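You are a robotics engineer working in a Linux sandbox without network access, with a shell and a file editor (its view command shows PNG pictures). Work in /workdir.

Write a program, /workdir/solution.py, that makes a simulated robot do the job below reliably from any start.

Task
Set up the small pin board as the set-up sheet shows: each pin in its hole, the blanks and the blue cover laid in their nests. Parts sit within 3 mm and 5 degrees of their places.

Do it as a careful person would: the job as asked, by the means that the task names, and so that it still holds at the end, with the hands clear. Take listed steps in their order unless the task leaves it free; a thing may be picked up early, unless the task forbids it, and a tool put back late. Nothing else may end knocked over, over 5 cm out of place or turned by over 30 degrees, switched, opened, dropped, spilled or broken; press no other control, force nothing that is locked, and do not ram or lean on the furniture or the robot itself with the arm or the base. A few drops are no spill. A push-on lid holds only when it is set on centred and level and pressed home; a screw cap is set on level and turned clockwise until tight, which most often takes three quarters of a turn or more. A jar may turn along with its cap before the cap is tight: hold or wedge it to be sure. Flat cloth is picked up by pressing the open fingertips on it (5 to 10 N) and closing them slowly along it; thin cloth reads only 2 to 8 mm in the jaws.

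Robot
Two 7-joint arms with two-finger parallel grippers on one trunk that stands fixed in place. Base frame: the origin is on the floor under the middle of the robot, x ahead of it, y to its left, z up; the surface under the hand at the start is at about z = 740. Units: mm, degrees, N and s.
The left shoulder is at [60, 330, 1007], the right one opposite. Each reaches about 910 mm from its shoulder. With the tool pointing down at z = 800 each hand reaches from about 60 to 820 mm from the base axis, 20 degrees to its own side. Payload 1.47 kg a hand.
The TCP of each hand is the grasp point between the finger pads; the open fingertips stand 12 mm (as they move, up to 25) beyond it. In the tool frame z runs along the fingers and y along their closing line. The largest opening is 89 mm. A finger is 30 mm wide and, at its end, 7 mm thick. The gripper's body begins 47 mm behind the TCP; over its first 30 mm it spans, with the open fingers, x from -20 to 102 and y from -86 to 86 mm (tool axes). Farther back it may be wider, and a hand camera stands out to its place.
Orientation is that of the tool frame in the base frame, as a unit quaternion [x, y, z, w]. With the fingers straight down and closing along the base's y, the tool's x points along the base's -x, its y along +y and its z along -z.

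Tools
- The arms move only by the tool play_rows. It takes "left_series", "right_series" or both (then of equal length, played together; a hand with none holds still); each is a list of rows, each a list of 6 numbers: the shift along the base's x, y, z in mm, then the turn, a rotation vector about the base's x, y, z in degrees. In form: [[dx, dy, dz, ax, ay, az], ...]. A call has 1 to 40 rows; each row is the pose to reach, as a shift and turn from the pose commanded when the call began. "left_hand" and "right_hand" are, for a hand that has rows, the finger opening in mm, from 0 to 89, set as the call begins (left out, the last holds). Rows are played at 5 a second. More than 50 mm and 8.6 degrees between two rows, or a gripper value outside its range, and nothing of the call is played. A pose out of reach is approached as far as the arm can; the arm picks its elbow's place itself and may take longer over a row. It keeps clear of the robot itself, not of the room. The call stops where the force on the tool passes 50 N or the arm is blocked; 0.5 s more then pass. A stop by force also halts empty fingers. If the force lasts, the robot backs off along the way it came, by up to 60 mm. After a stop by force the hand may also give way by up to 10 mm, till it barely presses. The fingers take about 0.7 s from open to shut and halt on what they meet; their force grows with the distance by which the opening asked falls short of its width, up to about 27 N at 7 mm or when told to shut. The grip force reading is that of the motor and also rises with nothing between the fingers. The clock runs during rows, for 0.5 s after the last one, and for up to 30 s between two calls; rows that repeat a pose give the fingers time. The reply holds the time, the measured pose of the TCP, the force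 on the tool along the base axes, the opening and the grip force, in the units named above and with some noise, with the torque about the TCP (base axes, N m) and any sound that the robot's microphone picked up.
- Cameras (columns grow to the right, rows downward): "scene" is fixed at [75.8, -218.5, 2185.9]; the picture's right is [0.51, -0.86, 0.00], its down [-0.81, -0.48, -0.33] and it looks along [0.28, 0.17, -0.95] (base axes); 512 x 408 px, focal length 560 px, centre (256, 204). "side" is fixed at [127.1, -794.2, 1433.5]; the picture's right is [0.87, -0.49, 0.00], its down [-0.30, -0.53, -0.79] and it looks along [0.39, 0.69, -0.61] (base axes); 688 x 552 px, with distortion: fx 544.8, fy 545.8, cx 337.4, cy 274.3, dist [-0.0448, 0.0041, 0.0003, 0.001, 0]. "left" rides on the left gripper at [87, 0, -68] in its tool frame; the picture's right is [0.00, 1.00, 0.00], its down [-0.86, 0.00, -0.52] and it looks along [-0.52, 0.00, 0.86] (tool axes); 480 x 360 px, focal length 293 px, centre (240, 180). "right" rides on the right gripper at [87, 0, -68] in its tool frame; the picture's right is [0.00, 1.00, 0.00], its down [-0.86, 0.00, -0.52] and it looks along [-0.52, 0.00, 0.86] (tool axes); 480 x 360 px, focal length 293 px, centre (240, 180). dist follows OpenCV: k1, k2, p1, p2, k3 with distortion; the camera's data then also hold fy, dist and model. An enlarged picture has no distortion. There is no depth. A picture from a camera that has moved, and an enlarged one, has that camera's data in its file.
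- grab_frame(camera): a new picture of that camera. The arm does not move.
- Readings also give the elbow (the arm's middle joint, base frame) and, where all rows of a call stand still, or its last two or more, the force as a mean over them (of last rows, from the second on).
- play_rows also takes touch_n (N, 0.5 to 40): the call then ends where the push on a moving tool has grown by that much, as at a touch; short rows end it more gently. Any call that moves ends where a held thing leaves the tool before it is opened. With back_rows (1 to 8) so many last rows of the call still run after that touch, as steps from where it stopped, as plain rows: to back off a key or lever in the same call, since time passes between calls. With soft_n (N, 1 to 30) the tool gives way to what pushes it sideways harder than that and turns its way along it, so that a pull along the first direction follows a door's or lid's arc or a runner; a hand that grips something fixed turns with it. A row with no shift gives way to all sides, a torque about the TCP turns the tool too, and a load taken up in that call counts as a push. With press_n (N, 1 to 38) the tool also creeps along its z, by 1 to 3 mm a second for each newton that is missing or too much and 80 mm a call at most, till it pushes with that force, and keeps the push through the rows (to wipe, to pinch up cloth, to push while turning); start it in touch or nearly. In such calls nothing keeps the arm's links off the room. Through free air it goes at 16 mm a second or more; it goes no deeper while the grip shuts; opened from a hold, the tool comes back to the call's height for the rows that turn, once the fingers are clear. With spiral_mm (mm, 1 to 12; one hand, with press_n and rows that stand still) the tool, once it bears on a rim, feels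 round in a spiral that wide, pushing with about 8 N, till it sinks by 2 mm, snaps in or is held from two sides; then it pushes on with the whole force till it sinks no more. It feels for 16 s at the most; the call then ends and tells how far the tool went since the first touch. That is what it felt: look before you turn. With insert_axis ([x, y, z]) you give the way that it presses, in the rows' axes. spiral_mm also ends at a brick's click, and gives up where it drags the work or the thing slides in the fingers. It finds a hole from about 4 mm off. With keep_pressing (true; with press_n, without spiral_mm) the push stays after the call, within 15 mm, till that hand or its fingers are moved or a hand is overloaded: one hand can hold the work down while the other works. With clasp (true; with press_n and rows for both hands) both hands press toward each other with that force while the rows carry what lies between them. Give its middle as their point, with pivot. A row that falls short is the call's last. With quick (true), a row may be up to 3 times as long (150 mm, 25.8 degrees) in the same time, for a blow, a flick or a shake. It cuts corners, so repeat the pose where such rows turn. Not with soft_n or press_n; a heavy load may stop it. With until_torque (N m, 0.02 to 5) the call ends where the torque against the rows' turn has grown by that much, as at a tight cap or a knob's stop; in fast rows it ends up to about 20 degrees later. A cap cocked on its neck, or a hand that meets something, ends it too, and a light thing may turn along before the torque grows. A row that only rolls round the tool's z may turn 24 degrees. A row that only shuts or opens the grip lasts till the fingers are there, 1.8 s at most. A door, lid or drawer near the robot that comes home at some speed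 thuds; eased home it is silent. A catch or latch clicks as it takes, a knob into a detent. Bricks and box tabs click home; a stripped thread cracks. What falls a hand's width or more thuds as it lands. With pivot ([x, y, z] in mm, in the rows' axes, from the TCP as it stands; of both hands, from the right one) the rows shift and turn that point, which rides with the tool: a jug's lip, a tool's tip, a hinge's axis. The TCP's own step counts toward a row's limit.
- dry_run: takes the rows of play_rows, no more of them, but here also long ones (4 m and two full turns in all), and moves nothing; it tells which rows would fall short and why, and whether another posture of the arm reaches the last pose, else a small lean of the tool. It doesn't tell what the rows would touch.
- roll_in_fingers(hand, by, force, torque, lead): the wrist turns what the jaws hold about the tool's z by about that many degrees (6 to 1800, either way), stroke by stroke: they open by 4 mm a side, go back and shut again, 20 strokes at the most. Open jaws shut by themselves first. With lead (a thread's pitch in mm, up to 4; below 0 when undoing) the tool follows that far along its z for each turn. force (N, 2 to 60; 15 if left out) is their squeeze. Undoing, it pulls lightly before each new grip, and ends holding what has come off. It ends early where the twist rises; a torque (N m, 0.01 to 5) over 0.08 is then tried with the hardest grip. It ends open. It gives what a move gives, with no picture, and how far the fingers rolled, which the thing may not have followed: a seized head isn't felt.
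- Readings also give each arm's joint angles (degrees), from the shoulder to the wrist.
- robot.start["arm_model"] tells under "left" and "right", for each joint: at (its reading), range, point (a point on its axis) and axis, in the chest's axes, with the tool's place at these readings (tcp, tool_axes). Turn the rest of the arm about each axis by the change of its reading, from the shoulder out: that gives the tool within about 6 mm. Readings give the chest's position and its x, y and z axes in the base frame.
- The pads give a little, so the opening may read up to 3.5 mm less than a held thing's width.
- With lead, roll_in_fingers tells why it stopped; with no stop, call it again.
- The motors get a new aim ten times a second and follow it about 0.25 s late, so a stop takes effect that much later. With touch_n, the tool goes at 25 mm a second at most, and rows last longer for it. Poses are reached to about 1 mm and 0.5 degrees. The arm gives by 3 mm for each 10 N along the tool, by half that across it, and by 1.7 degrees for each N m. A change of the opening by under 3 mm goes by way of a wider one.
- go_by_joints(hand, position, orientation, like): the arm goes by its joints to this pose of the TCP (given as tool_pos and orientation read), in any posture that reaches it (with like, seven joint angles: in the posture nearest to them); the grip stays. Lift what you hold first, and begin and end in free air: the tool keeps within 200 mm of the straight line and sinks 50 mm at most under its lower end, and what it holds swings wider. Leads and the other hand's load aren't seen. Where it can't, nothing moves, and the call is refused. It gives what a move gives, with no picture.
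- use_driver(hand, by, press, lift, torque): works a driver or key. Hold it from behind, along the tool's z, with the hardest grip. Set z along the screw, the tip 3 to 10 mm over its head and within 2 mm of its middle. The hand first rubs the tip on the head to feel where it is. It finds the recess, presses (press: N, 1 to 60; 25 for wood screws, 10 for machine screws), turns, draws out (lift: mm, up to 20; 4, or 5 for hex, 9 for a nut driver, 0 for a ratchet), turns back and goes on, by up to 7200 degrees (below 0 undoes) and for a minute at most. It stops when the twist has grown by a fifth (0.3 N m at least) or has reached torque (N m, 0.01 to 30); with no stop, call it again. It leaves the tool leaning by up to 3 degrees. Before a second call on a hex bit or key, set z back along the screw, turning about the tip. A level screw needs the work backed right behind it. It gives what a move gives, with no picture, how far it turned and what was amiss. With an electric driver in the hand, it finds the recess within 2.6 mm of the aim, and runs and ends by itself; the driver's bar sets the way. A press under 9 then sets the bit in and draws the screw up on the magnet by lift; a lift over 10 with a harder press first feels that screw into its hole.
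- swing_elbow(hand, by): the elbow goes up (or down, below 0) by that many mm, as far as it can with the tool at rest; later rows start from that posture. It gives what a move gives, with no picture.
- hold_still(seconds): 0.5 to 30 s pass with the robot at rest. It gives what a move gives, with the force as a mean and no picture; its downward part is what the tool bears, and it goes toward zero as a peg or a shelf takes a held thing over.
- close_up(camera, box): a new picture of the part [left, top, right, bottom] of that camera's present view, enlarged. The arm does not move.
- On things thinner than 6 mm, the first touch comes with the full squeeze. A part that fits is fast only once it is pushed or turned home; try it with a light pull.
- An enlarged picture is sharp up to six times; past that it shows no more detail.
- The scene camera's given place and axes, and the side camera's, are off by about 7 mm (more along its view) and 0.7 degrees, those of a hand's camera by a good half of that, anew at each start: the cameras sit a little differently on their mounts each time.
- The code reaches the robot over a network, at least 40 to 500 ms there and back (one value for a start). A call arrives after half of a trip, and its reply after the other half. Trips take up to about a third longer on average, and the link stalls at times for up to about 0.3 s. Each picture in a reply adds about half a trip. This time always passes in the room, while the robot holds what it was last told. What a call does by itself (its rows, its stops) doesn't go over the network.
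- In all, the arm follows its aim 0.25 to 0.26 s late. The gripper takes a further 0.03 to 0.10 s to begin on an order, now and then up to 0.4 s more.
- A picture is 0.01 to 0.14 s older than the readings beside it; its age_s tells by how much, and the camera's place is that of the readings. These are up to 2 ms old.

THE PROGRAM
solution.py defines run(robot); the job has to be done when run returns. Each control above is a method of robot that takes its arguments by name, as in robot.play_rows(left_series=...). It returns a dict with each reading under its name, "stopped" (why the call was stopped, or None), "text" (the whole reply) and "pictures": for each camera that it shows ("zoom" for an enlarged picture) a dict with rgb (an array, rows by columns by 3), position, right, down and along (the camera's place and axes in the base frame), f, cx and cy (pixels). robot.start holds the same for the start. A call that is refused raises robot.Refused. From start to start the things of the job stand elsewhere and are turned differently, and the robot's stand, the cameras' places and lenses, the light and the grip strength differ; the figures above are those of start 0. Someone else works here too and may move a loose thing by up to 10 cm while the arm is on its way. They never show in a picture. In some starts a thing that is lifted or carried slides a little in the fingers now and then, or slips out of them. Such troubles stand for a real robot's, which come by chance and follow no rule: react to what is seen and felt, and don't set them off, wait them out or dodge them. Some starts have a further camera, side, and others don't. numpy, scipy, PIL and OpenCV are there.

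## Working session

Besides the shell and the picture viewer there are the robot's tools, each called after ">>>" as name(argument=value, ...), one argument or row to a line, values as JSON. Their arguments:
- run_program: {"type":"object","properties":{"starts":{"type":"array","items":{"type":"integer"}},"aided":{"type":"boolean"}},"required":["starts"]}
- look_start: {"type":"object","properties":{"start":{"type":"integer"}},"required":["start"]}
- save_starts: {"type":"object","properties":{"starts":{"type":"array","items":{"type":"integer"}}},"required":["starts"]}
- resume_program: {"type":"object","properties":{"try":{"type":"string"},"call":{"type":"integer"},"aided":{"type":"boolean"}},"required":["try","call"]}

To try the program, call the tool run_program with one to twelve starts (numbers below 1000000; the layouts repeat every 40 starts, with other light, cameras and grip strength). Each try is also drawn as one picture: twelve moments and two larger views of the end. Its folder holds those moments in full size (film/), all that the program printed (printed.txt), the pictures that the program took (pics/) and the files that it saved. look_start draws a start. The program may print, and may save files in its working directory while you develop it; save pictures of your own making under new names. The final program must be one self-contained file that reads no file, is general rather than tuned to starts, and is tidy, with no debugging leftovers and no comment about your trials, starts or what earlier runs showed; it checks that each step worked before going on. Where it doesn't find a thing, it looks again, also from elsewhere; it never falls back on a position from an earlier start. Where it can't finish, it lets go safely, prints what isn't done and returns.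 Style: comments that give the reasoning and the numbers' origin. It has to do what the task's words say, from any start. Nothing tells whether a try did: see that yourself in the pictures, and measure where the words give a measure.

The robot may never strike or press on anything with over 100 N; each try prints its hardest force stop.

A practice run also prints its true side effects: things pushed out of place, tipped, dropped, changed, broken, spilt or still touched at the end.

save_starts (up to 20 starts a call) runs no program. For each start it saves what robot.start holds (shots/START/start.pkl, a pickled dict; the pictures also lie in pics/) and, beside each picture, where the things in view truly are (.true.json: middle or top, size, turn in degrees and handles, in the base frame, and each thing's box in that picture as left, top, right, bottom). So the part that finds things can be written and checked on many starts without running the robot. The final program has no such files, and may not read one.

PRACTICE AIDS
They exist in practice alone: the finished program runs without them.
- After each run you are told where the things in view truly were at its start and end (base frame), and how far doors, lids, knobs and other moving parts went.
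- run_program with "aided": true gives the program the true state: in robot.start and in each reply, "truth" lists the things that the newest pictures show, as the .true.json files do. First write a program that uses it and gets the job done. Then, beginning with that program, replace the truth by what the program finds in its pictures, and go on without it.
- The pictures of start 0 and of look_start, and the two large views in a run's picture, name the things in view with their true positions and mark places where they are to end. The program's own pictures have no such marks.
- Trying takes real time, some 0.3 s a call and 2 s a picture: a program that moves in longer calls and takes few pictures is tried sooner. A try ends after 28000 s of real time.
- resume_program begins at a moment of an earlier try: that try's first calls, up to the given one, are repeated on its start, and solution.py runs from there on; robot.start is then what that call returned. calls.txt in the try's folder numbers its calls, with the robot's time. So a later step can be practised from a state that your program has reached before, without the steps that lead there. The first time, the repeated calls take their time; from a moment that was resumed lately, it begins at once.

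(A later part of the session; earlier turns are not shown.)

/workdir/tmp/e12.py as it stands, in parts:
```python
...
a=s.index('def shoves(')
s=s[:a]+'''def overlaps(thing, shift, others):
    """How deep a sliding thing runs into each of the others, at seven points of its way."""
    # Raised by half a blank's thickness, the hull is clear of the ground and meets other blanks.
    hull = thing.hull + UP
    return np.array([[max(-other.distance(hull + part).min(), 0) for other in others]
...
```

```bash
cd /workdir && cat src/50_find.py
```

```text
# ---------------------------------------------------------------------------
# Finding things: a coarse search in plan view, then a fit of the outline
# ---------------------------------------------------------------------------

# How far a fit may stray from its first guess: mm along x, y, z, then degrees about them.
FREE = (10, 10, 10, 20, 20, 20)
LEVEL = (10, 10, 0, 0, 0, 20)
# Likeness: chance edges seldom give over 0.4, a thing in plain view gives 0.55 to 0.95.
DOUBTFUL, LIKELY, SURE = 0.4, 0.5, 0.64
UNCOVERED = 0.7         # a part with another lying on it gives less


def seen_edges(view, shape, pose):
    """The outline points that a view shows, with the directions along and across the edge."""
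    eye = view.camera.p
    points, along = shape.edges(pose.into(eye))
    points, along = pose.out(points), along @ pose.R.T
    rays = unit(points - eye)
    across = np.cross(along, rays)
    share = np.linalg.norm(across, axis=1)       # a foreshortened piece counts for less
    keep = view.shows(points)
    if shape is PIN and pose.tilt < 8 and abs(pose.p[2] + PIN.tip - SEAT_Z) < 3:
        keep &= points[:, 2] > pose.p[2] + PIN.shoulder - 1      # the spigot is in a hole
    return points[keep], unit(np.cross(rays, across))[keep], unit(across)[keep], share[keep]


def fit(views, shape, pose, play=FREE, axes=np.eye(3), spans=(4, 3, 2, 1.5, 1)):
    """Move a shape's pose until its outline lies on the edges in the views.

    play is counted along and about the given axes. spans are the distances to look for an edge
    in each round.
    """
    freedom = np.kron(np.eye(2), axes) * np.r_[play[:3], np.radians(play[3:])]
    used = np.zeros(6)
    for span in spans:
        rows, gaps, weights = [], [], []
        for view in views:
            points, along, across, share = seen_edges(view, shape, pose)
            if len(points) < 8:
                continue
            pixel = 1 / view.pixels_per_mm(pose.p)
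            steps = np.linspace(-1, 1, 25) * max(span, 1.8 * pixel)
            comb = (points[:, None, None] + steps[:, None, None] * across[:, None, None]
                    + np.array([-0.5, 0.5])[:, None] * along[:, None, None])
            profile = sample(view.colours, view.project(comb)).mean(axis=2)
            slope = np.linalg.norm(np.gradient(profile, steps / pixel, axis=1), axis=2)
            slope *= view.shows(comb[:, :, 0])
            # Take the crest that is strongest, with a preference for near ones.
            before, here, after = slope[:, :-2], slope[:, 1:-1], slope[:, 2:]
            merit = (np.sqrt(here) * (here >= before) * (here >= after) * (before * after > 0)
                     * np.exp(-(steps[1:-1] / steps[-1]) ** 2))
            best = np.arange(len(points)), merit.argmax(axis=1)
            nudge = (after - before)[best] / np.maximum(2 * (2 * here - before - after)[best], 1e-6)
            gaps.append(steps[1:-1][best[1]] + np.clip(nudge, -1, 1) * (steps[1] - steps[0]))
            strength = merit[best] ** 4 / (merit[best] ** 4 + FAINT_EDGE ** 2)
            weights.append(share * strength / (0.3 + pixel) ** 2)
            rows.append(np.c_[across, np.cross(points - pose.p, across)] @ freedom)
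        if not rows:
            break
        rows, gaps, weights = (np.concatenate(each) for each in (rows, gaps, weights))
        step = np.zeros(6)
        for outlier in span * np.array([1.0, 0.5, 0.3, 0.25]):
            trusted = rows.T * weights / (1 + ((gaps - rows @ step) / outlier) ** 2) ** 2
            step = np.linalg.solve(trusted @ rows + np.eye(6), trusted @ gaps - used)
        used += step
        change = freedom @ step
        pose = Pose(pose.p + change[:3], turn(np.degrees(change[3:])) @ pose.R)
    return pose


def gleam(view, axis):
    """The share of a lying pin, given as points on its axis, whose back is brighter than both flanks."""
    side = unit(np.cross(axis[-1] - axis[0], axis[0] - view.camera.p))
    stripes = axis + np.reshape([-7.3, -2.5, 0, 2.5, 7.3], (5, 1, 1)) * side
    grey = sample(view.colours, view.project(stripes))[..., 0] + 5
    return ramp(grey[1:4].max(axis=0) / grey[[0, 4]].max(axis=0), 0.95, 1.25).mean()


def likeness(views, shape, pose):
    """From 0 to 1: how much of the outline lies on edges, round a plain surface of the right colour."""
    total = weight = 0.0
    for view in views:
        points, along, across, share = seen_edges(view, shape, pose)
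        skin = pose.out(shape.skin)
        skin = skin[view.shows(skin)]
        if len(points) < 8 or len(skin) < 3:
            continue
        pixel = max(1 / view.pixels_per_mm(pose.p), 0.4)

        def contrast(direction, at):
            one, other = (sample(view.colours, view.project(at + s * pixel * direction)) for s in (1, -1))
            return np.sum((one - other) ** 2, axis=1) / 4

        on, beside = contrast(across, points), contrast(along, points)
        # Shading runs along a pin too: the edge must also stand out from one of its sides.
        beside += np.minimum(*(contrast(across, points + s * pixel * across) for s in (2.5, -2.5)))
        sharp = on / (on + 2 * beside + (FAINT_EDGE / 2) ** 2)
        # Any stripe has the two long sides, so the ends have to show as well.
        lengthwise = (along @ pose.R @ shape.long_axis) ** 2
        edge = np.sqrt(np.prod([np.average(sharp, weights=share * part + 1e-3)
                                for part in (lengthwise, 1 - lengthwise)]))
        # Steel mirrors the green mat in places, so colour counts by its root only.
        colour = np.sqrt(sample(view.materials, view.project(skin))[:, shape.material].mean())
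        plain = np.mean(1 / (1 + contrast(pose.R @ shape.long_axis, skin) / (2 * FAINT_EDGE) ** 2))
        lying_pin = shape is PIN and pose.tilt > 70
        total += share.sum() * edge * colour * plain * (gleam(view, skin) if lying_pin else 1)
        weight += share.sum()
    return total / weight if weight else 0.0


class PlanView:
    """The views laid over each other on one level. Only what is at that height lines up."""

    CELL = 1.5      # mm; about a pixel of the pictures taken from high up
    low, high = np.array([130.0, -760.0]), np.array([930.0, 700.0])     # the table, as far as the arms reach

    def __init__(self, views, z):
        self.z, size = z, tuple(((self.high - self.low) / self.CELL).astype(int))
        to_base = np.array([[self.CELL, 0, self.low[0]], [0, self.CELL, self.low[1]], [0, 0, z]])
        layers, count = np.zeros((*size[::-1], 2 + len(MATERIALS)), np.float32), np.zeros(size[::-1], np.float32)
        xs, ys = (self.low[i] + self.CELL * np.arange(size[i]) for i in (0, 1))
        for view in views:
            camera = view.camera
            lens = np.array([[view.f, 0, view.centre[0]], [0, view.f, view.centre[1]], [0, 0, 1]])
            mapping = lens @ camera.R.T @ (to_base - np.outer(camera.p, UP))

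            def lay(image):
                return cv2.warpPerspective(image, mapping, size, flags=cv2.INTER_LINEAR | cv2.WARP_INVERSE_MAP)

            steep = np.hypot(xs - camera.p[0], ys[:, None] - camera.p[1]) < 1.2 * (camera.p[2] - z)
            shown = (cv2.erode(lay(view.clear), np.ones((5, 5))) > 0.99) & steep
            if not shown.any():
                continue
            sharpness = self.CELL * view.f / (camera.p[2] - z)
            colours = lay(cv2.GaussianBlur(view.colours, None, 0.4 * sharpness))
            dx, dy = (cv2.Sobel(colours, -1, *order, scale=1 / 8)[shown] for order in ((1, 0), (0, 1)))
            xx, yy, xy = (dx * dx).sum(axis=1), (dy * dy).sum(axis=1), (dx * dy).sum(axis=1)
            # With its angle doubled, an edge reads the same whichever side is the brighter.
            edges = np.c_[xx - yy, 2 * xy] / (xx + yy + FAINT_EDGE ** 2)[:, None]
            layers[shown] += np.c_[edges, lay(view.materials)[shown]]
            count += shown
        self.layers = cv2.split(layers / np.maximum(count[..., None], 1.3))       # one view alone proves little

    def spread(self, layer, points, values):
        """For each cell, the mean of a layer times values over the points laid round that cell."""
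        cells = (points[:, :2] / self.CELL).round().astype(int)
        half = np.abs(cells).max(axis=0)
        kernel = np.zeros(2 * half[::-1] + 1, np.float32)
        np.add.at(kernel, tuple((cells + half).T[::-1]), values / len(points))
        return cv2.filter2D(self.layers[layer], -1, kernel, borderType=cv2.BORDER_CONSTANT)

    def match(self, outline, skin, material, yaws, bare=None):
        """The places where a flat pattern fits, best first, as (score, pose).

        skin are points that show the material, bare points that must not.
        """
        best, best_yaw = np.zeros_like(self.layers[0]), np.zeros_like(self.layers[0])
        for yaw in yaws:
            axes = turn(UP * yaw).T
            points, (x, y, _) = outline[0] @ axes, (outline[1] @ axes).T
            score = self.spread(0, points, y * y - x * x) + self.spread(1, points, -2 * x * y)
            score *= self.spread(2 + material, skin @ axes, 1.0) ** 2
            if bare is not None:
                score *= 1 - self.spread(2 + material, bare @ axes, 1.0)
            best_yaw[score > best] = yaw
            best = np.maximum(best, score)
        peaks = np.argwhere((best == maximum_filter(best, 9)) & (best > 0.1))
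        for cell in sorted(map(tuple, peaks), key=lambda cell: -best[cell]):
            yield float(best[cell]), Pose.flat(*self.low + self.CELL * np.array(cell[::-1]), self.z, best_yaw[cell])


def pin_pose(middle, axis):
    """A pin's roll does not show; its frame is taken with y level, the way the fingers close on it."""
    tilt = np.degrees(np.arccos(np.clip(axis[2], -1, 1)))
    return Pose(middle, turn(UP * bearing(axis)) @ turn([0, tilt, 0]) if tilt > 8 else np.eye(3))


def rest(shape, pose):
    """The nearby pose in which the shape rests squarely on a level surface, or None.

    The heights of these surfaces are known better than a camera can tell them.
    """
    surfaces = np.array([TABLE_Z, BOARD_Z])
    if shape is not PIN:
        heights, square, slant = surfaces + shape.height, Pose.flat(*pose.p, pose.yaw), 6
    elif pose.tilt < 45:
        heights, square, slant = np.r_[surfaces, SEAT_Z] - PIN.tip, pin_pose(pose.p, UP), 8
    else:
        heights, square = surfaces + PIN_RADIUS, pin_pose(pose.p, heading(bearing(pose.axis)))
        slant = 6 if pose.p[2] < BOARD_Z else 2.5       # higher up, it may rest on its spigot
    step = min(heights - pose.p[2], key=abs)
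    if abs(step) < 2.8 and abs(square.tilt - pose.tilt) < slant:
        return square.shifted(UP * step)
    return None


def best_of(views, shape, poses):
    return max((Thing(shape, pose, likeness(views, shape, pose)) for pose in poses), key=lambda thing: thing.merit)


def showing(views, shape, pose):
    return [view for view in views if view.shows(pose.out(shape.skin)).any()]


def settle(views, shape, guess):
    """Fit a shape that rests at a known height. Edges side by side can trap a fit, so it has several starts."""
    starts = [guess, *(guess.shifted(4.5 * turn(UP * angle) @ guess.R[:, 1]) for angle in range(0, 360, 90)),
              *(Pose(guess.p, turn(UP * angle) @ guess.R) for angle in (6, -6))]
    views = showing(views, shape, guess)
    return best_of(views, shape, [fit(views, shape, start, LEVEL, spans=(3, 2, 1.5, 1)) for start in starts])


def locate(views, shape, *guesses):
    """Fit a shape in views from several places, starting from each guess; returns the best fit."""
    def fitted(guess):
        pose = fit(views, shape, guess)
        resting = rest(shape, pose)
        if resting:
            return fit(views, shape, resting, LEVEL, spans=(2, 1))
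        return pin_pose(pose.p, pose.axis) if shape is PIN else pose

    views = showing(views, shape, guesses[0])
    return best_of(views, shape, map(fitted, guesses))


def relocate(views, thing):
    """A tilted thing is blurred in plan view, so its first fit may be a false one: hop out of it."""
    for _ in range(4):
        p, R = thing.pose.p, thing.pose.R
        ways = np.r_[R.T, -R.T]
        hop = locate(views, thing.shape, *[Pose(p + 9 * way, R) for way in ways],
                     *[Pose(p, turn(14 * way) @ R) for way in ways[[0, 1, 3, 4]]])
        if hop.merit < thing.merit + 0.02:
            break
        thing = hop
    return thing


def patterns(shape):
    """The ways a shape can lie, likeliest first, as (height, lines, skin, yaws, poses in the pattern)."""
    def tilted(z, *rotvecs):
        return [Pose(UP * z, turn(sign * np.array(rotvec))) for rotvec in rotvecs for sign in (1, -1)]

    if shape is PIN:
        # Standing, a pin shows a ring where its dome begins.
        ring = PIN_LENGTH - 5
        head = trace(circle(PIN.width), 1.5), lattice(8, 8, 3), [0], [Pose.flat(0, 0, PIN.top - ring)]
        # Lying, its flanks mirror the ground and hardly show, but the gleam on its back does, 5 mm
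        # over its axis. Lines across, beyond its ends, count against stripes that run on.
        flank = np.array([(0.94 * z, 0.6 * r, 0) for r, z in PIN.spigot + PIN.body[1:]])
        lines = [flank, flank * [1, -1, 1], [(-39, -8, 0), (-39, 8, 0)], [(39, -8, 0), (39, 8, 0)]]
        back = joined(trace(line, 1.5) for line in lines), lattice(40, 8, 3), range(0, 360, 10)
        return [(TABLE_Z + ring, *head), (SEAT_Z + ring, *head), (BOARD_Z + ring, *head),
                (TABLE_Z + PIN_RADIUS + 5, *back, tilted(-5, (0, 90, 0))),
                (BOARD_Z + PIN_RADIUS + 5, *back, tilted(-5, (0, 90, 0), (0, 55, 0))),
                (BOARD_Z + 3, *back, tilted(-5, (0, 65, 0), (0, 115, 0)))]
    flat = shape.outline, shape.skin, range(0, shape.symmetry, 4)
    surfaces = (TABLE_Z, BOARD_Z) if shape.height > 10 else (BOARD_Z, TABLE_Z)
    return ([(z + shape.height, *flat, [Pose.flat(0, 0, 0)]) for z in surfaces]
            + [(z + shape.height + 11, *flat, tilted(0, (20, 0, 0), (0, 12, 0))) for z in surfaces])


def on_a_sheet(points, things):
    """Whether what seems to be at these points is rather a sheet's edge, or a drawing on it.

    Near the table the margin is narrow, as a pin may have rolled right up to the sheet.
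    """
    margin = np.minimum(0.7 * (points[..., 2] - TABLE_Z), 20)
    return any((thing.distance(points) < margin).any() for thing in things if thing.shape is SHEET)


def seen_twice(part, other):
    """Parts may lie across each other, but one that coincides with another is that one seen again."""
    # Heights are seen least well, and count for less. A wrong shape fits only roughly.
    gaps = other.shape.distance(other.pose.into(part.hull) * [1, 1, 0.3])
    if other.merit > UNCOVERED:
        return np.mean(gaps < 8) > 0.4
    return gaps.max() < 4 if part.shape is other.shape else np.mean(gaps < 8) > 0.7


def plausible(thing, others):
    """Whether a thing can be where it seems to be, among the others."""
    skin, hull = thing.pose.out(thing.shape.skin), thing.hull
    parts = [other for other in others if other.shape in PARTS]
    if on_a_sheet(skin, others):
        return False
    if thing.shape is not PIN:
        return clearance(skin, others) > -2 and not any(seen_twice(thing, part) for part in parts)
    # A pin is not seen through a part, and it is borne on both sides of its middle.
    hidden = any(clearance(thing.pose.p + UP * np.c_[0:40], [part]) < 0 for part in parts)
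    borne = np.min([hull[:, 2] - TABLE_Z] + [other.distance(hull) for other in others], axis=0) < 3.5
    levers = (hull[borne] - thing.pose.p) @ heading(bearing(thing.pose.axis))
    return not hidden and clearance(skin, others) > 5 and borne.any() and levers.min() < 9 and levers.max() > -9


def search(views, shape, count, known, errors=()):
    """Find up to count things of a shape, besides the known things.

    errors are earlier sightings that came to nothing; the same again is believed less each time.
    """
    found, sightings = [], []

    def belief(thing):
        doubts = sum(error.shape is shape and error.distance(thing.pose.p) < 3 for error in errors)
        if shape is not PIN:
            doubts += not rest(shape, thing.pose)       # a tilted outline fits chance edges more easily
        elif thing.pose.tilt > 8:                       # the steel between two slots passes for a lying pin
            doubts += 2 * any(part.distance(thing.pose.p) < 20 for part in known if part.shape is PIERCED)
        return thing.merit * 0.9 ** doubts

    def is_free(spot):
        others = [other for other in known + found if shape is PIN or other.shape is not shape]     # blanks stack
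        return clearance(spot[None], others) > (6.5 if shape is PIN else 1) and not on_a_sheet(spot, known)

    def accept(least):
        for thing in sorted(sightings, key=belief, reverse=True):
            if belief(thing) > least and len(found) < count and plausible(thing, known + found):
                found.append(thing)

    for z, outline, skin, yaws, poses in patterns(shape):
        if len(found) == count:
            break
        matches = PlanView(views, z).match(outline, skin, shape.material, yaws)
        for score, place in islice((match for match in matches if is_free(match[1].p)), count - len(found) + 8):
            guesses = [place @ pose for pose in poses]
            fits = [locate(views, shape, *guesses)]
            if len(poses) > 2 and DOUBTFUL < fits[0].merit:
                fits = [relocate(views, fits[0])]
            if len(poses) > 1 and DOUBTFUL < score:
                fits += [settle(views, shape, guess) for guess in guesses if rest(shape, guess)]
            sightings += [Thing(shape, thing.pose, np.sqrt(thing.merit * score)) for thing in fits]
        accept(SURE)
    accept(DOUBTFUL if shape is PIN else 0.9 * LIKELY)
    return found


def find_sheets(views, board):
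    """The set-up sheet and the step card, from the straight edges on which they stand behind the board."""
    half = SHEET.length / 2
    foot, strip = trace([(-half, 0, 0), (half, 0, 0)], 3), lattice(SHEET.length, 14, 6)
    face = Pose(np.zeros(3), turn([SHEET_SLOPE, 0, 0])) @ Pose.flat(0, SHEET.width / 2, 0)
    feet = []
    for score, pose in PlanView(views, TABLE_Z).match(foot, strip + [0, 10, 0], SHEET.material,
                                                      np.arange(-125, -54, 1.0), bare=strip - [0, 12, 0]):
        apart = all(np.linalg.norm(pose.p - other.p) > 1.8 * half for other in feet)
        if score > 0.2 and pose.p[0] > board.p[0] and apart:
            feet.append(pose)
    return [Thing(SHEET, pose @ face) for pose in feet]
```

```bash
cd /workdir && cat src/60_arm.py && sed -n 138,152p src/10_base.py && cat tmp/dev.py && cat tmp/off.py && cat tmp/u2.py
```

```text
# ---------------------------------------------------------------------------
# Arms
# ---------------------------------------------------------------------------

@lru_cache
def hand_points(opening):
    """Points all over the hand, in the tool frame. Where they are sparse, the boxes are 5 mm oversize."""
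    def surface(box, step):
        low, high = np.array(box, float)
        points = np.array(list(product(*(np.linspace(a, b, int((b - a) / step) + 2) for a, b in zip(low, high)))))
        return points[((points == low) | (points == high)).any(axis=1)]

    rest_of_hand = [[(-25, -53, -60), (25, 53, -42)],           # palm
                    [(-43, -53, -165), (43, 53, -72)],          # body
                    [(-67, -30, -160), (-43, 30, -100)],        # cable box
                    [(43, -25, -110), (107, 25, -52)],          # camera
                    [(-52, -52, -300), (52, 52, -165)]]         # flange and wrist
    return np.concatenate([surface(box, 4.5 if box[1, 2] > 0 else 8) for box in finger_boxes(opening)]
                          + [surface(box, 14) for box in rest_of_hand])


class Arm:
    """One arm: its readings, its camera and its moves, all in absolute poses."""

    ROW_MM, ROW_DEGREES, MAX_ROWS = 40.0, 7.5, 38       # under play_rows' 50 mm, 8.6 degrees, 40
    PARKED_JOINTS = [-40, -15, 0, 117, 0, 78, 0]        # elbow up, and far from all limits

    def __init__(self, robot, name, readings):
        self.robot, self.name, self.readings = robot, name, readings
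        self.side = 1 if name == "left" else -1
        self.shoulder = np.add(readings["chest position"], readings["arm_model"][name]["point"][0])
        picture = readings["pictures"][name]
        axes = np.column_stack([picture["right"], picture["down"], picture["along"]])
        self.given_mount = self.pose.inverse() @ Pose(picture["position"], turn(turn_of(axes)))
        self.mount, self.cast = self.given_mount, np.ones(3)
        self.load = None        # what it holds, as a thing in the tool's frame

    def reading(self, key):
        return self.readings[f"{self.name}_{key}"]

    @property
    def pose(self):
        return Pose(np.array(self.reading("tool_pos"), float),
                    Rotation.from_quat(self.reading("orientation")).as_matrix())

    @property
    def opening(self):
        return self.reading("opening")

    def holds(self, shape):
        return shape.width - 4.5 < self.opening < shape.width + 2.5      # the pads give up to 3.5

    def look(self, points=None):
        """A picture; with points, one enlarged to take just them in."""
        if points is None:
            return View(self.robot.grab_frame(camera=self.name)["pictures"][self.name], self)
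        whole = View(self.robot.start["pictures"][self.name], self)
        size = np.array(whole.rgb.shape[1::-1])
        pixels = np.clip(whole.project(points), 0, size)
        half = size / 2 * np.clip(((np.ptp(pixels, axis=0) + 60) / size).max(), 1 / 3, 1)
        middle = np.clip((pixels.min(axis=0) + pixels.max(axis=0)) / 2, half, size - half)
        box = np.r_[middle - half, middle + half].round().astype(int).tolist()
        return View(self.robot.close_up(camera=self.name, box=box)["pictures"]["zoom"], self)

    def wrist_angles(self, pose):
        """A pose's lean (a rotation vector), and its yaw counted the way the last joint can go.

        That joint is in mid-range with the camera facing away from the shoulder, and ends 175
        degrees to either side. Returns (lean, outward direction, yaw from there).
        """
        lean = swing(-UP, pose.axis)
        outward = bearing(pose.p - 247 * pose.axis - self.shoulder)
        return lean, outward, wrap(bearing(turn(-lean) @ pose.R[:, 0]) - outward)

    def strain(self, pose):
        """0 for a pose in easy reach, rising to about 3 at the arm's limits, infinite beyond.

        From the arm's model: the wrist joint is 247 mm behind the TCP and 76 mm off the tool's
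        axis, and upper arm and forearm are 649 mm long together.
        """
        behind = pose.p - 247 * pose.axis
        normal = np.cross(UP, behind - self.shoulder)
        wrist = behind + 76 * unit(np.cross(normal, pose.axis))
        reach = np.linalg.norm(wrist - self.shoulder)
        twist = abs(self.wrist_angles(pose)[2])
        if not (np.linalg.norm(normal) > 170 and reach < 644 and twist < 165 and wrist[2] > SAFE_Z + 45):
            return np.inf
        return 3 * (ramp(reach, 570, 644) ** 2 + ramp(reach, 240, 100) ** 2 + ramp(twist, 60, 165) ** 2)

    def path(self, goals, pace=1.0):
        """Poses one row apart, on straight lines from here through the goals."""
        poses = []
        for a, b in zip([self.pose, *goals], goals):
            (lean_a, *yaw_a), (lean_b, *yaw_b) = self.wrist_angles(a), self.wrist_angles(b)

            def between(t):
                return Pose(a.p + t * (b.p - a.p), turn(lean_a + t * (lean_b - lean_a))
                            @ pointing_down((1 - t) * sum(yaw_a) + t * sum(yaw_b)))

            rate = max(np.linalg.norm(turn_of(between(t + 0.1).R @ between(t).R.T)) / 0.1
                       for t in (0.0, 0.45, 0.9))
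            rows = max(np.linalg.norm(b.p - a.p) / self.ROW_MM, rate / self.ROW_DEGREES) / pace
            poses += [between(t) for t in np.linspace(0, 1, int(rows) + 2)[1:]]
        return poses

    def series(self, poses):
        # Rows count from the measured pose, so each call also takes out the last one's error.
        now = self.pose
        return {f"{self.name}_series":
                [np.r_[pose.p - now.p, turn_of(pose.R @ now.R.T)].tolist() for pose in poses]}

    def can_follow(self, goals):
        pace = 2.0
        while len(poses := self.path(goals, pace)) > self.MAX_ROWS:
            pace *= 1.3
        return "fall short" not in self.robot.dry_run(**self.series(poses))["text"]

    def play(self, poses, opening=None, **options):
        """One play_rows call; returns why it was stopped, or None."""
        if opening is not None:
            options[f"{self.name}_hand"] = float(opening)
        reply = self.robot.play_rows(**self.series(poses), **options)
        self.readings.update(reply)
        if self.load and not self.holds(self.load.shape):
            lost, self.load = self.load, None
            raise Failed(f"the {lost.shape.name} slipped out of the fingers")
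        return reply["stopped"]

    def move(self, *goals, pace=1.0, opening=None):
        """Go through free air; a stop on the way is a failure."""
        poses = self.path(goals, pace) + [goals[-1]]
        for first in range(0, len(poses), self.MAX_ROWS):
            # A further call begins where the last should have ended, so no step gets too long.
            stopped = self.play(poses[max(first - 1, 0):first + self.MAX_ROWS], None if first else opening)
            if stopped:
                raise Failed(stopped)
        if np.linalg.norm(self.pose.p - goals[-1].p) > 20:
            raise Failed(f"the {self.name} arm fell short")

    def align(self, goal, within=0.5):
        """Short moves are the precise ones (about 0.3 mm), so close in on a pose in several."""
        for _ in range(8):
            miss = self.pose.p - goal.p
            if max(np.linalg.norm(miss * [1, 1, 0.4]), np.linalg.norm(turn_of(self.pose.R @ goal.R.T))) < within:
                break
            if np.linalg.norm(self.reading("wrist_force")) > 8:
                raise Failed(f"the {self.name} hand touches something")
            # Part of a small miss is scatter that the next move draws anew; to undo it all would overshoot.
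            self.move(goal.shifted(0.3 * np.clip(miss, -1, 1)), pace=0.5)

    def lower(self, goal):
        """Go down among the things: gently, and in stretches short enough to keep the line."""
        for left in np.arange(0, self.pose.p[2] - goal.p[2] - 3, 22)[::-1]:
            stopped = self.play(self.path([goal.shifted(UP * left)], pace=0.2), touch_n=6)
            if stopped and self.pose.p[2] > goal.p[2] + 3:
                raise Failed(f"on the way down, {stopped}")

    def press(self, force, depth, way=-UP, roll=(0, 0, 0), **options):
        """Creep straight on till the tool bears on something, which is due within depth."""
        # It creeps about 2 mm a second for each newton, and there are 5 rows a second.
        rows = min(int((depth + 2) / (0.4 * force)) + 3, self.MAX_ROWS)
        pose = Pose(self.pose.p, turn(roll) @ self.pose.R)
        self.play([pose] * rows, press_n=force, insert_axis=way.tolist(), **options)

    def bear_evenly(self, depth):
        """Set both fingertips on a surface. A degree of roll lifts one by half a blank's thickness,
        and only the torque tells that: 8 N on one finger give about 0.3 N m."""
        self.press(8, depth)
        about = unit(np.cross(UP, self.pose.R[:, 1]))
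        for _ in range(5):
            torque = about @ self.reading("ft_torque")
            if abs(torque) < 0.09:
                break
            self.press(8, 2, roll=4 * torque * about)

    def set_fingers(self, opening):
        self.load = None
        self.play([self.pose] * 3, opening)

    def grip(self, thing, pose_in_hand):
        self.set_fingers(0)
        if not self.holds(thing.shape):
            raise Failed(f"the fingers missed the {thing.shape.name}", thing)
        self.load = Thing(thing.shape, pose_in_hand)

    @property
    def parked(self):
        """A pose high up on the arm's own side."""
        return Pose(self.shoulder + 400 * heading(40 * self.side) + 50 * UP, pointing_down(40 * self.side))

    def unwind(self):
        """Turn the last joint half way to mid-range. Near its ends, the pose does not tell which it is at."""
        angle = -self.side * self.reading("joint angles")[-1] / 2
        self.play([Pose(self.pose.p, turn(UP * part) @ self.pose.R) for part in np.linspace(0, angle, 13)])

    def straighten(self):
        """Undo any drift of the elbow. The tool may swing wide meanwhile, so this is done when parked."""
        with suppress(self.robot.Refused):      # the posture it has will serve, too
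            self.readings.update(self.robot.go_by_joints(
                hand=self.name, position=self.parked.p.tolist(), like=self.PARKED_JOINTS,
                orientation=Rotation.from_matrix(self.parked.R).as_quat().tolist()))


def finger_boxes(opening):
    """Both fingers as boxes (low corner, high corner) in the tool frame, from their outline."""
    y, z = opening / 2, tip_reach(opening)
    one = np.array([[(-PAD_HALF_WIDTH, y, z - 40), (PAD_HALF_WIDTH, y + 7, z)],
                    [(-9, y, z - 43), (9, y + 14, z - 7)],                # the pad's backing
                    [(-14, y + 3, z - 70), (14, y + 24, z - 40)],         # knuckle
                    [(-14, y + 24, z - 75), (14, y + 38, z - 50)],        # links, which flare out
                    [(-10, y + 38, z - 90), (10, y + 52, z - 58)]])
    return np.concatenate([one, np.sort(one * [1, -1, 1], axis=1)])


def corners(box):
    return np.array(list(product(*np.transpose(box))))



# ---- development harness (never part of the final file)
import pickle, time, traceback
np.set_printoptions(suppress=True,precision=1,linewidth=250)
LOG=open('log.txt','w'); T0=time.time(); G={'t':0,'n':0,'truth':None}
def log(*a): print(f"{G['t']:.0f}",*a,file=LOG,flush=True)
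class Spy:
    def __init__(s,r): s.r=r; s.start=r.start; s.Refused=r.Refused
    def __getattr__(s,n):
        def f(**k):
            try: r=getattr(s.r,n)(**k)
            except s.r.Refused as e: log('REFUSED',n,e); raise
            G['truth']=r.get('truth',G['truth']); G['t']=r.get('time_s',G['t'])
            if n=='dry_run':
                if 'fall short' in r['text']: log('DRY',r['text'][:300].replace('\n',' '))
                elif 'every row is in reach' not in r['text']: log('DRY?',r['text'][:300].replace('\n',' '))
            elif n in('play_rows','go_by_joints'):
                a=k.get('hand') or ('left' if 'left_series' in k else 'right')
                o={x:y for x,y in k.items() if not x.endswith('series') and x not in('position','orientation','like','insert_axis')}
                log('   .',a[0],len(k.get(a+'_series',[])),o,np.array(r[a+'_tool_pos']),'op',r[a+'_opening'],'F',np.array(r[a+'_wrist_force']),'J',np.array(r[a+'_joint angles']).round(),'el',round(r[a+'_elbow'][2]),(r['stopped'] or '')[:90])
            return r
        return f
def _wrap(cls,name,post=None,pre=None):
    o=getattr(cls,name)
    def f(*a,**k):
        x=pre(*a,**k) if pre else None
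        try: r=o(*a,**k)
        except Failed as e:
            log('FAIL in',name,e); raise
        if post: post(r,x,*a,**k)
        return r
    setattr(cls,name,staticmethod(f) if isinstance(cls.__dict__[name],staticmethod) else f)
def _dump(v,x,*a,**k):
    G['n']+=1
    pickle.dump(dict(png=cv2.imencode('.png',v.rgb)[1],f=v.f,cx=v.centre[0]+.5,cy=v.centre[1]+.5,arm=v.arm.name,p=v.tool.p,R=v.tool.R,opening=v.arm.opening,cast=v.arm.cast,gm=(v.arm.given_mount.p,v.arm.given_mount.R),m=(v.arm.mount.p,v.arm.mount.R),truth=G['truth']),open(f"v{G['n']:03d}.pkl",'wb'))
def _true(shape,pose):
    T=[t for t in G['truth'] or [] if shape.name in t['name']]
    if not T: return ''
    t=min(T,key=lambda t:np.linalg.norm(pose.p-t['centre'])); return f"err {pose.p-t['centre']} tilt {pose.tilt:.0f}/{t['tilt']}"
def _t(t): return f"{t.shape.name} {t.pose.p} tilt {t.pose.tilt:.0f} yaw {t.pose.yaw:.0f} m {t.merit:.2f}"
def _rec(kind,*things):
    with open('fits.pk','ab') as f: pickle.dump((G['n'],kind,[(t.shape.name,t.pose.p,t.pose.R,t.merit) for t in things]),f)
def _stock(r,x,s,views,**k):
    log('STOCK v',G['n']-len(views)+1,G['n'],len(s.things),len(s.fixtures),f'real {time.time()-T0:.0f}'); _rec('scene',*s.besides(None))
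    for t in s.things:
        if t not in x: log('  +',_t(t),_true(t.shape,t.pose))
    for t in x:
        if t not in s.things: log('  -',_t(t))
def _insp(r,x,s,arm,t,*more):
    _rec('inspect',t); log(' inspect v',G['n'],_t(t),'moved',t.pose.p-x.p,_true(t.shape,t.pose))
def _meas(r,x,arm):
    l=arm.load
    _rec('held',Thing(l.shape,arm.pose@l.pose,l.merit)); log(' held v',G['n'],f'm {l.merit:.2f} slid',l.pose.p-x.p,turn_of(l.pose.R@x.R.T),_true(l.shape,arm.pose@l.pose))
_wrap(Arm,'look',_dump)
_wrap(Job,'take_stock',_stock,lambda s,v,**k:list(s.things))
_wrap(Job,'inspect',_insp,lambda s,a,t,*more:(_rec('expect',t),t.pose)[1])
_wrap(Job,'measure_load',_meas,lambda a:(_rec('expect',Thing(a.load.shape,a.pose@a.load.pose)),a.load.pose)[1])
_wrap(Job,'transfer',pre=lambda s,t,w:log('MOVE',_t(t),'->',w.place.name,w.arm.name,f'cost {w.cost:.1f} op {w.opening} tilts {180-w.pick.tilt:.0f} {180-w.put.tilt:.0f} camz {w.pick.R[2,0]:.1f}'))
_wrap(Job,'shove',pre=lambda s,t,a,touch,sh:log('SHOVE',_t(t),a.name,sh))
_wrap(Job,'advance',pre=lambda s,p,l:_rec('scene',*s.besides(None)))
_wrap(Job,'survey'); _wrap(Job,'get_to_know_the_bench'); _wrap(Job,'check_the_board')
_print=print
def print(*a,**k):
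    if 'file' in k: return _print(*a,**k)
    log('PRINT',*a); _print(str(a[0]).replace('Looking again: ','').replace('the ','')[:50])
def run(robot):
    j=Job(Spy(robot))
    try: j.run()
    except Exception as e: log(traceback.format_exc()); _print('CRASH',repr(e)[:80])
    if j.board: log('END',f'real {time.time()-T0:.0f} cpu {time.process_time():.0f} pics',G['n'],'board',*j.board.p.round(2),round(j.board.yaw,2))
Job.MOST_SETBACKS=10
import glob,pickle,os,time,sys,numpy as np,cv2
for f in sorted(glob.glob('/workdir/src/*.py')): exec(compile(open(f).read(),f,'exec'))
np.set_printoptions(suppress=True,precision=2,linewidth=200)
class FakeArm: pass
def load(d,pat='*'):
    arms={}; V={}
    fs=sorted(glob.glob(d+'/'+pat+'.pkl'))
    for f in fs:
        p=pickle.load(open(f,'rb'))
        if not isinstance(p,dict) or 'arm' not in p: continue
        if 'png' in p: p['rgb']=cv2.imdecode(p['png'],1)
        a=arms.setdefault(p['arm'],FakeArm()); a.name=p['arm']; a.pose=Pose(p['p'],p['R']); a.opening=p['opening']; a.given_mount=Pose(*p['gm'])
        if not hasattr(a,'mount') or not np.allclose(p['m'][0],p['gm'][0]): a.mount=Pose(*p['m'])
        a.cast=p.get('cast',np.ones(3))
        v=View(p,a); v.truth=p.get('truth'); v.name=os.path.basename(f)[:-4]; V[v.name]=v
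    return V
def ortho(v,c,z,half=(100,100),s=2,yaw=-90):
    u,w=np.meshgrid(np.arange(-half[0],half[0],1/s),np.arange(half[1],-half[1],-1/s))
    return sample(v.rgb,v.project(Pose.flat(c[0],c[1],z,yaw).out(np.stack([u,w,0*u],-1))))
def best_view(V,c):
    return min((v for v in V if sample(v.clear,v.project(np.array(c)+corners([(-30,-30,0),(30,30,0)]))).min()>.9),key=lambda v:np.linalg.norm((v.camera.p-c)[:2])/(v.camera.p-c)[2],default=V[0])
def tile(ims,cols,out='/workdir/tmp/a.png'):
    ims=list(ims)
    while len(ims)%cols: ims.append(0*ims[0])
    cv2.imwrite(out,np.vstack([np.hstack(ims[i:i+cols]) for i in range(0,len(ims),cols)])[:,:,::-1])
def label(im,t):
    im=np.ascontiguousarray(im); cv2.putText(im,str(t),(3,14),0,.45,(255,255,0),1); return im
def draw(v,shape,pose,half=None,size=300,col=(255,0,0),floor=0):
    c=v.project(pose.p); r=(half or np.abs(shape.hull).max()+8)*v.pixels_per_mm(pose.p); s=size/2/r
    M=np.array([[s,0,size/2-s*c[0]],[0,s,size/2-s*c[1]]]); im=cv2.warpAffine(v.rgb,M,(size,size),flags=cv2.INTER_CUBIC)
    for p in v.project(seen_edges(v,shape,pose)[0]): 
        q=(M@np.r_[p,1]).round().astype(int)
        if (q>=0).all() and (q<size).all(): im[q[1],q[0]]=col; cv2.circle(im,tuple(q),1,col,-1) if size>400 else 0
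    return im
def loadcal(s):
    V=load(f'/workdir/runs/008_start{s}'); S=[V[f'v{i:02d}'] for i in range(17)]
    for v in S: v.arm.mount=v.arm.given_mount
    b=calibrate(S,find_board(S[4]) or find_board(S[2]))
    for a in {v.arm for v in S}: a.cast=colour_cast([v for v in S if v.arm is a],b)
    return V,S,b
DS=(0,4,9,17,23,24,26,36)
SH={x.name:x for x in (PIN,STRIP,NOTCHED,PIERCED,COVER,BOARD,BLOCK,RIB,SHEET)}
def fake_arms():
    out=[]
    for n,sd in (('left',1),('right',-1)):
        a=Arm.__new__(Arm); a.name=n; a.side=sd; a.shoulder=np.array([60,330.*sd,1007]); a.readings={n+'_tool_pos':[400,400*sd,1000],n+'_orientation':[1,0,0,0]}; out.append(a)
    return out
def fits(d):
    out=[]
    with open(d+'/fits.pk','rb') as f:
        while True:
            try: n,k,ts=pickle.load(f)
            except EOFError: return out
            out.append((n,k,[Thing(SH[a],Pose(p,R),m) for a,p,R,m in ts]))
def loadn(d,a,b):
    fs=[f'{d}/v{i:03d}.pkl' for i in range(a,b+1)]; last={}
    for f in sorted(glob.glob(d+'/v*.pkl'))[::-1]:
        p=pickle.load(open(f,'rb')); last.setdefault(p['arm'],p)
        if len(last)==2: break
    out=[]
    for f in fs:
        p=pickle.load(open(f,'rb')); p['rgb']=cv2.imdecode(p['png'],1); a=FakeArm(); a.name=p['arm']; a.pose=Pose(p['p'],p['R']); a.opening=p['opening']
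        a.mount=Pose(*last[a.name]['m']); a.cast=last[a.name]['cast']; v=View(p,a); v.truth=p['truth']; out.append(v)
    return out
def mosaic(views,z=762,x=(850,170),y=(560,-640),s=2.):
    xs,ys=np.meshgrid(np.arange(*x,-s),np.arange(*y,-s),indexing='ij'); P=np.stack([xs,ys,0*xs+z],-1)
    acc=np.zeros(P.shape,np.uint8); w=np.full(xs.shape,9.)
    for v in views:
        c=v.camera.p; r=np.hypot(xs-c[0],ys-c[1])/(c[2]-z); m=v.shows(P)&(r<w); acc[m]=sample(v.rgb,v.project(P))[m]; w[m]=r[m]
    return acc
CH={47:48,50:47,51:76,53:47,54:47,56:47,59:51,60:47}
exec(open('/workdir/tmp/off.py').read())
def job_at(d,a,b,redo=True):
    F=fits(d); V=loadn(d,a,b)
    prev=[ts for n,k,ts in F if k=='scene' and n<a][-1]; now=[ts for n,k,ts in F if k=='scene' and n==b][0]
    j=Job.__new__(Job); j.arms=fake_arms()[::-1]; j.errors=[]
    j.fixtures=[t for t in now if t.shape in (BOARD,BLOCK,RIB,SHEET)]; j.things=[t for t in now if t not in j.fixtures]
    j.board=j.fixtures[0].pose; j.places=places_on(j.board)
    if redo: j.take_stock(V)
    return j,V
def show(j,n=3):
    e,l=j.sort_out(); t0=time.time()
    for arm,stops,act in islice(j.options(e[0],l),n):
        t=act.args[0]
        print('  ',e[0].name,'|',act.func.__name__,t.shape.name,t.pose.p,round(t.merit,2),arm.name,(act.args[2].p,act.args[3]) if act.func.__name__=='shove' else (act.args[1].place.name,act.args[1].cost))
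    print('   time',round(time.time()-t0,1))
if __name__=='__main__':
  for s,a,b in ((75,79,94),(64,200,215),(64,164,179),(34,138,153),(34,115,130),(75,169,184)):
    print(s,a); j,V=job_at(f'runs/024_start{s}',a,b); show(j,2)
```

```bash
cd /workdir && sed -n '470,729p' runs/037_start276/calls.txt | cut -c1-90 | awk '{printf "%s | ", $0} NR%3==0{print ""}' | head -100; ls runs/037_start276/pics/*.png | xargs -n1 basename | sort -n | tail -60 | tr '\n' ' '
```

```text
470 1011.6 s play_rows | 471 1012.8 s play_rows | 472 1014.1 s play_rows | 
473 1015.3 s play_rows | 474 1016.6 s play_rows | 475 1017.8 s play_rows | 
476 1019.1 s play_rows | 477 1020.4 s play_rows | 478 1023.0 s play_rows | 
479 1025.1 s play_rows | 480 1026.8 s play_rows | 481 1028.1 s play_rows | 
482 1030.0 s play_rows | 483 1030.4 s close_up | 484 1031.8 s dry_run | 
485 1034.8 s play_rows | 486 1035.2 s close_up | 487 1037.6 s play_rows | 
488 1039.5 s play_rows | 489 1041.2 s play_rows | 490 1043.0 s play_rows | 
491 1044.4 s play_rows | 492 1046.1 s play_rows | 493 1048.2 s play_rows | 
494 1056.9 s play_rows | 495 1065.5 s play_rows | 496 1070.0 s play_rows | 
497 1070.4 s close_up | 498 1072.0 s play_rows | 499 1073.3 s play_rows | 
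500 1074.6 s play_rows | 501 1076.3 s play_rows | 502 1078.0 s play_rows | 
503 1078.3 s close_up | 504 1079.8 s play_rows | 505 1081.1 s play_rows | 
506 1082.3 s play_rows | 507 1083.6 s play_rows | 508 1084.9 s play_rows | 
509 1086.6 s play_rows | 510 1088.6 s play_rows | 511 1089.8 s play_rows | 
512 1091.5 s play_rows | 513 1091.9 s close_up | 514 1094.2 s dry_run | 
515 1100.5 s play_rows | 516 1101.0 s close_up | 517 1103.5 s play_rows | 
518 1105.3 s play_rows | 519 1107.0 s play_rows | 520 1108.7 s play_rows | 
521 1110.7 s play_rows | 522 1112.8 s play_rows | 523 1121.3 s play_rows | 
524 1130.0 s play_rows | 525 1134.5 s play_rows | 526 1134.8 s close_up | 
527 1136.4 s play_rows | 528 1137.6 s play_rows | 529 1139.2 s play_rows | 
530 1140.9 s play_rows | 531 1141.3 s close_up | 532 1142.8 s play_rows | 
533 1144.0 s play_rows | 534 1145.3 s play_rows | 535 1146.5 s play_rows | 
536 1147.8 s play_rows | 537 1149.0 s play_rows | 538 1150.6 s play_rows | 
539 1153.1 s play_rows | 540 1155.0 s play_rows | 541 1156.3 s play_rows | 
542 1158.0 s play_rows | 543 1158.4 s close_up | 544 1160.2 s dry_run | 
545 1166.5 s play_rows | 546 1166.9 s close_up | 547 1169.3 s play_rows | 
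548 1171.1 s play_rows | 549 1172.9 s play_rows | 550 1174.6 s play_rows | 
551 1175.9 s play_rows | 552 1177.8 s play_rows | 553 1179.8 s play_rows | 
554 1185.5 s play_rows | 555 1185.8 s close_up | 556 1187.3 s play_rows | 
557 1189.0 s play_rows | 558 1190.7 s play_rows | 559 1191.1 s close_up | 
560 1192.6 s play_rows | 561 1193.8 s play_rows | 562 1195.1 s play_rows | 
563 1196.8 s play_rows | 564 1198.7 s play_rows | 565 1200.1 s play_rows | 
566 1201.8 s play_rows | 567 1202.2 s close_up | 568 1204.1 s dry_run | 
569 1206.9 s play_rows | 570 1207.3 s close_up | 571 1209.8 s play_rows | 
572 1211.7 s play_rows | 573 1213.5 s play_rows | 574 1215.2 s play_rows | 
575 1216.6 s play_rows | 576 1217.9 s play_rows | 577 1219.5 s play_rows | 
578 1221.5 s play_rows | 579 1227.2 s play_rows | 580 1227.6 s close_up | 
581 1229.1 s play_rows | 582 1230.4 s play_rows | 583 1232.1 s play_rows | 
584 1233.7 s play_rows | 585 1234.1 s close_up | 586 1235.6 s play_rows | 
587 1236.8 s play_rows | 588 1238.1 s play_rows | 589 1239.4 s play_rows | 
590 1240.6 s play_rows | 591 1241.9 s play_rows | 592 1243.2 s play_rows | 
593 1244.5 s play_rows | 594 1245.8 s play_rows | 595 1247.5 s play_rows | 
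596 1249.3 s play_rows | 597 1250.6 s play_rows | 598 1252.5 s play_rows | 
599 1252.8 s close_up | 600 1254.8 s dry_run | 601 1258.8 s play_rows | 
602 1260.1 s go_by_joints | 603 1260.5 s dry_run | 604 1266.0 s play_rows | 
605 1266.4 s close_up | 606 1269.5 s play_rows | 607 1271.2 s play_rows | 
608 1273.0 s play_rows | 609 1274.8 s play_rows | 610 1276.8 s play_rows | 
611 1278.9 s play_rows | 612 1287.4 s play_rows | 613 1288.7 s play_rows | 
614 1289.1 s close_up | 615 1290.6 s play_rows | 616 1291.8 s play_rows | 
617 1293.2 s play_rows | 618 1294.5 s play_rows | 619 1303.0 s play_rows | 
620 1304.6 s play_rows | 621 1306.5 s play_rows | 622 1307.8 s play_rows | 
623 1309.5 s play_rows | 624 1309.8 s close_up | 625 1313.0 s dry_run | 
626 1316.9 s play_rows | 627 1317.2 s close_up | 628 1319.5 s play_rows | 
629 1321.1 s play_rows | 630 1322.9 s play_rows | 631 1324.6 s play_rows | 
632 1326.4 s play_rows | 633 1327.7 s play_rows | 634 1329.6 s play_rows | 
635 1331.8 s play_rows | 636 1335.1 s play_rows | 637 1336.9 s play_rows | 
638 1338.2 s play_rows | 639 1338.5 s dry_run | 640 1344.1 s play_rows | 
641 1345.4 s go_by_joints | 642 1348.1 s play_rows | 643 1348.4 s grab_frame | 
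644 1350.9 s play_rows | 645 1351.3 s grab_frame | 646 1353.7 s play_rows | 
647 1354.1 s grab_frame | 648 1356.5 s play_rows | 649 1356.8 s grab_frame | 
650 1359.3 s play_rows | 651 1359.6 s grab_frame | 652 1362.0 s play_rows | 
653 1362.4 s grab_frame | 654 1364.9 s play_rows | 655 1365.3 s grab_frame | 
656 1367.7 s play_rows | 657 1368.1 s grab_frame | 658 1368.7 s dry_run | 
659 1370.5 s play_rows | 660 1371.8 s go_by_joints | 661 1375.3 s play_rows | 
662 1375.7 s grab_frame | 663 1378.2 s play_rows | 664 1378.6 s grab_frame | 
665 1381.1 s play_rows | 666 1381.5 s grab_frame | 667 1383.9 s play_rows | 
668 1384.3 s grab_frame | 669 1386.8 s play_rows | 670 1387.2 s grab_frame | 
671 1389.6 s play_rows | 672 1390.0 s grab_frame | 673 1392.4 s play_rows | 
674 1392.8 s grab_frame | 675 1395.2 s play_rows | 676 1395.5 s grab_frame | 
677 1409.6 s dry_run | 678 1413.9 s play_rows | 679 1414.2 s close_up | 
680 1415.8 s play_rows | 681 1416.2 s close_up | 682 1418.2 s play_rows | 
683 1419.5 s play_rows | 684 1420.6 s play_rows | 685 1422.3 s play_rows | 
686 1424.1 s play_rows | 687 1425.9 s play_rows | 688 1427.2 s play_rows | 
689 1429.0 s play_rows | 690 1431.3 s play_rows | 691 1437.2 s play_rows | 
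692 1437.5 s close_up | 693 1439.2 s play_rows | 694 1440.5 s play_rows | 
695 1442.6 s play_rows | 696 1443.8 s play_rows | 697 1444.9 s play_rows | 
698 1446.6 s play_rows | 699 1448.5 s play_rows | 700 1448.8 s close_up | 
701 1450.3 s play_rows | 702 1451.5 s play_rows | 703 1452.8 s play_rows | 
704 1454.0 s play_rows | 705 1455.2 s play_rows | 706 1456.5 s play_rows | 
707 1459.0 s play_rows | 708 1461.2 s play_rows | 709 1463.8 s play_rows | 
710 1465.7 s play_rows | 711 1466.9 s play_rows | 712 1468.6 s play_rows | 
713 1468.9 s close_up | 714 1470.5 s dry_run | 715 1476.0 s play_rows | 
716 1477.8 s go_by_joints | 717 1482.3 s play_rows | 718 1482.7 s grab_frame | 
719 1484.7 s play_rows | 720 1485.0 s grab_frame | 721 1487.5 s play_rows | 
722 1487.8 s grab_frame | 723 1489.9 s play_rows | 724 1490.2 s grab_frame | 
725 1508.4 s play_rows | 726 1509.7 s play_rows | 727 1510.0 s dry_run | 
728 1513.5 s play_rows | 729 1514.8 s go_by_joints | 435_left.png 437_left.png 439_left.png 441_left.png 443_left.png 445_left.png 452_zoom.png 465_zoom.png 477_zoom.png 485_zoom.png 497_zoom.png 504_zoom.png 510_zoom.png 522_zoom.png 536_zoom.png 539_zoom.png 551_zoom.png 557_zoom.png 567_zoom.png 570_zoom.png 581_zoom.png 586_zoom.png 598_zoom.png 601_zoom.png 611_zoom.png 615_zoom.png 623_zoom.png 626_zoom.png 636_zoom.png 641_zoom.png 656_zoom.png 662_zoom.png 671_zoom.png 682_zoom.png 685_zoom.png 701_right.png 703_right.png 705_right.png 707_right.png 709_right.png 711_right.png 713_right.png 715_right.png 721_left.png 723_left.png 725_left.png 727_left.png 729_left.png 731_left.png 733_left.png 735_left.png 738_zoom.png 740_zoom.png 751_zoom.png 760_zoom.png 773_zoom.png 778_right.png 780_right.png 782_right.png 784_right.png 
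```

```bash
cd /workdir && cat tmp/mont.py; P=runs/037_start276/pics; python3 - <<'E'
import cv2,numpy as np
P='/workdir/runs/037_start276/pics/'
ns="536 539 551 557 567 570 581 586 598 601 611 615 623 626 636 641 656 662 671 682".split()
ims=[]
for n in ns:
    im=cv2.resize(cv2.imread(P+n+'_zoom.png'),(280,210),interpolation=cv2.INTER_AREA); cv2.putText(im,n,(3,14),0,.5,(0,255,255),1); ims.append(im)
cv2.imwrite('/workdir/tmp/a.png',np.vstack([np.hstack(ims[i:i+5]) for i in range(0,20,5)]))
ims=[cv2.imread(P+n+'_right.png') for n in "778 780 782 784".split()]
cv2.imwrite('/workdir/tmp/b.png',np.vstack([np.hstack(ims[:2]),np.hstack(ims[2:])]))
E
```

```text
import sys,cv2,numpy as np,os
# usage: mont.py out cols height files...
out,cols,h=sys.argv[1],int(sys.argv[2]),int(sys.argv[3]); fs=sys.argv[4:]
w=h*4//3; ims=[]
for f in fs:
    im=cv2.imread(f); s=min(h/im.shape[0],w/im.shape[1]); im=cv2.resize(im,None,fx=s,fy=s,interpolation=cv2.INTER_CUBIC if s>1 else cv2.INTER_AREA)
    c=np.zeros((h,w,3),np.uint8); c[:im.shape[0],:im.shape[1]]=im[:h,:w]; cv2.putText(c,os.path.basename(f)[:-4],(3,14),0,0.5,(0,255,255),1); ims.append(c)
while len(ims)%cols: ims.append(np.zeros_like(ims[0]))
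cv2.imwrite(out,np.vstack([np.hstack(ims[i:i+cols]) for i in range(0,len(ims),cols)]))
```

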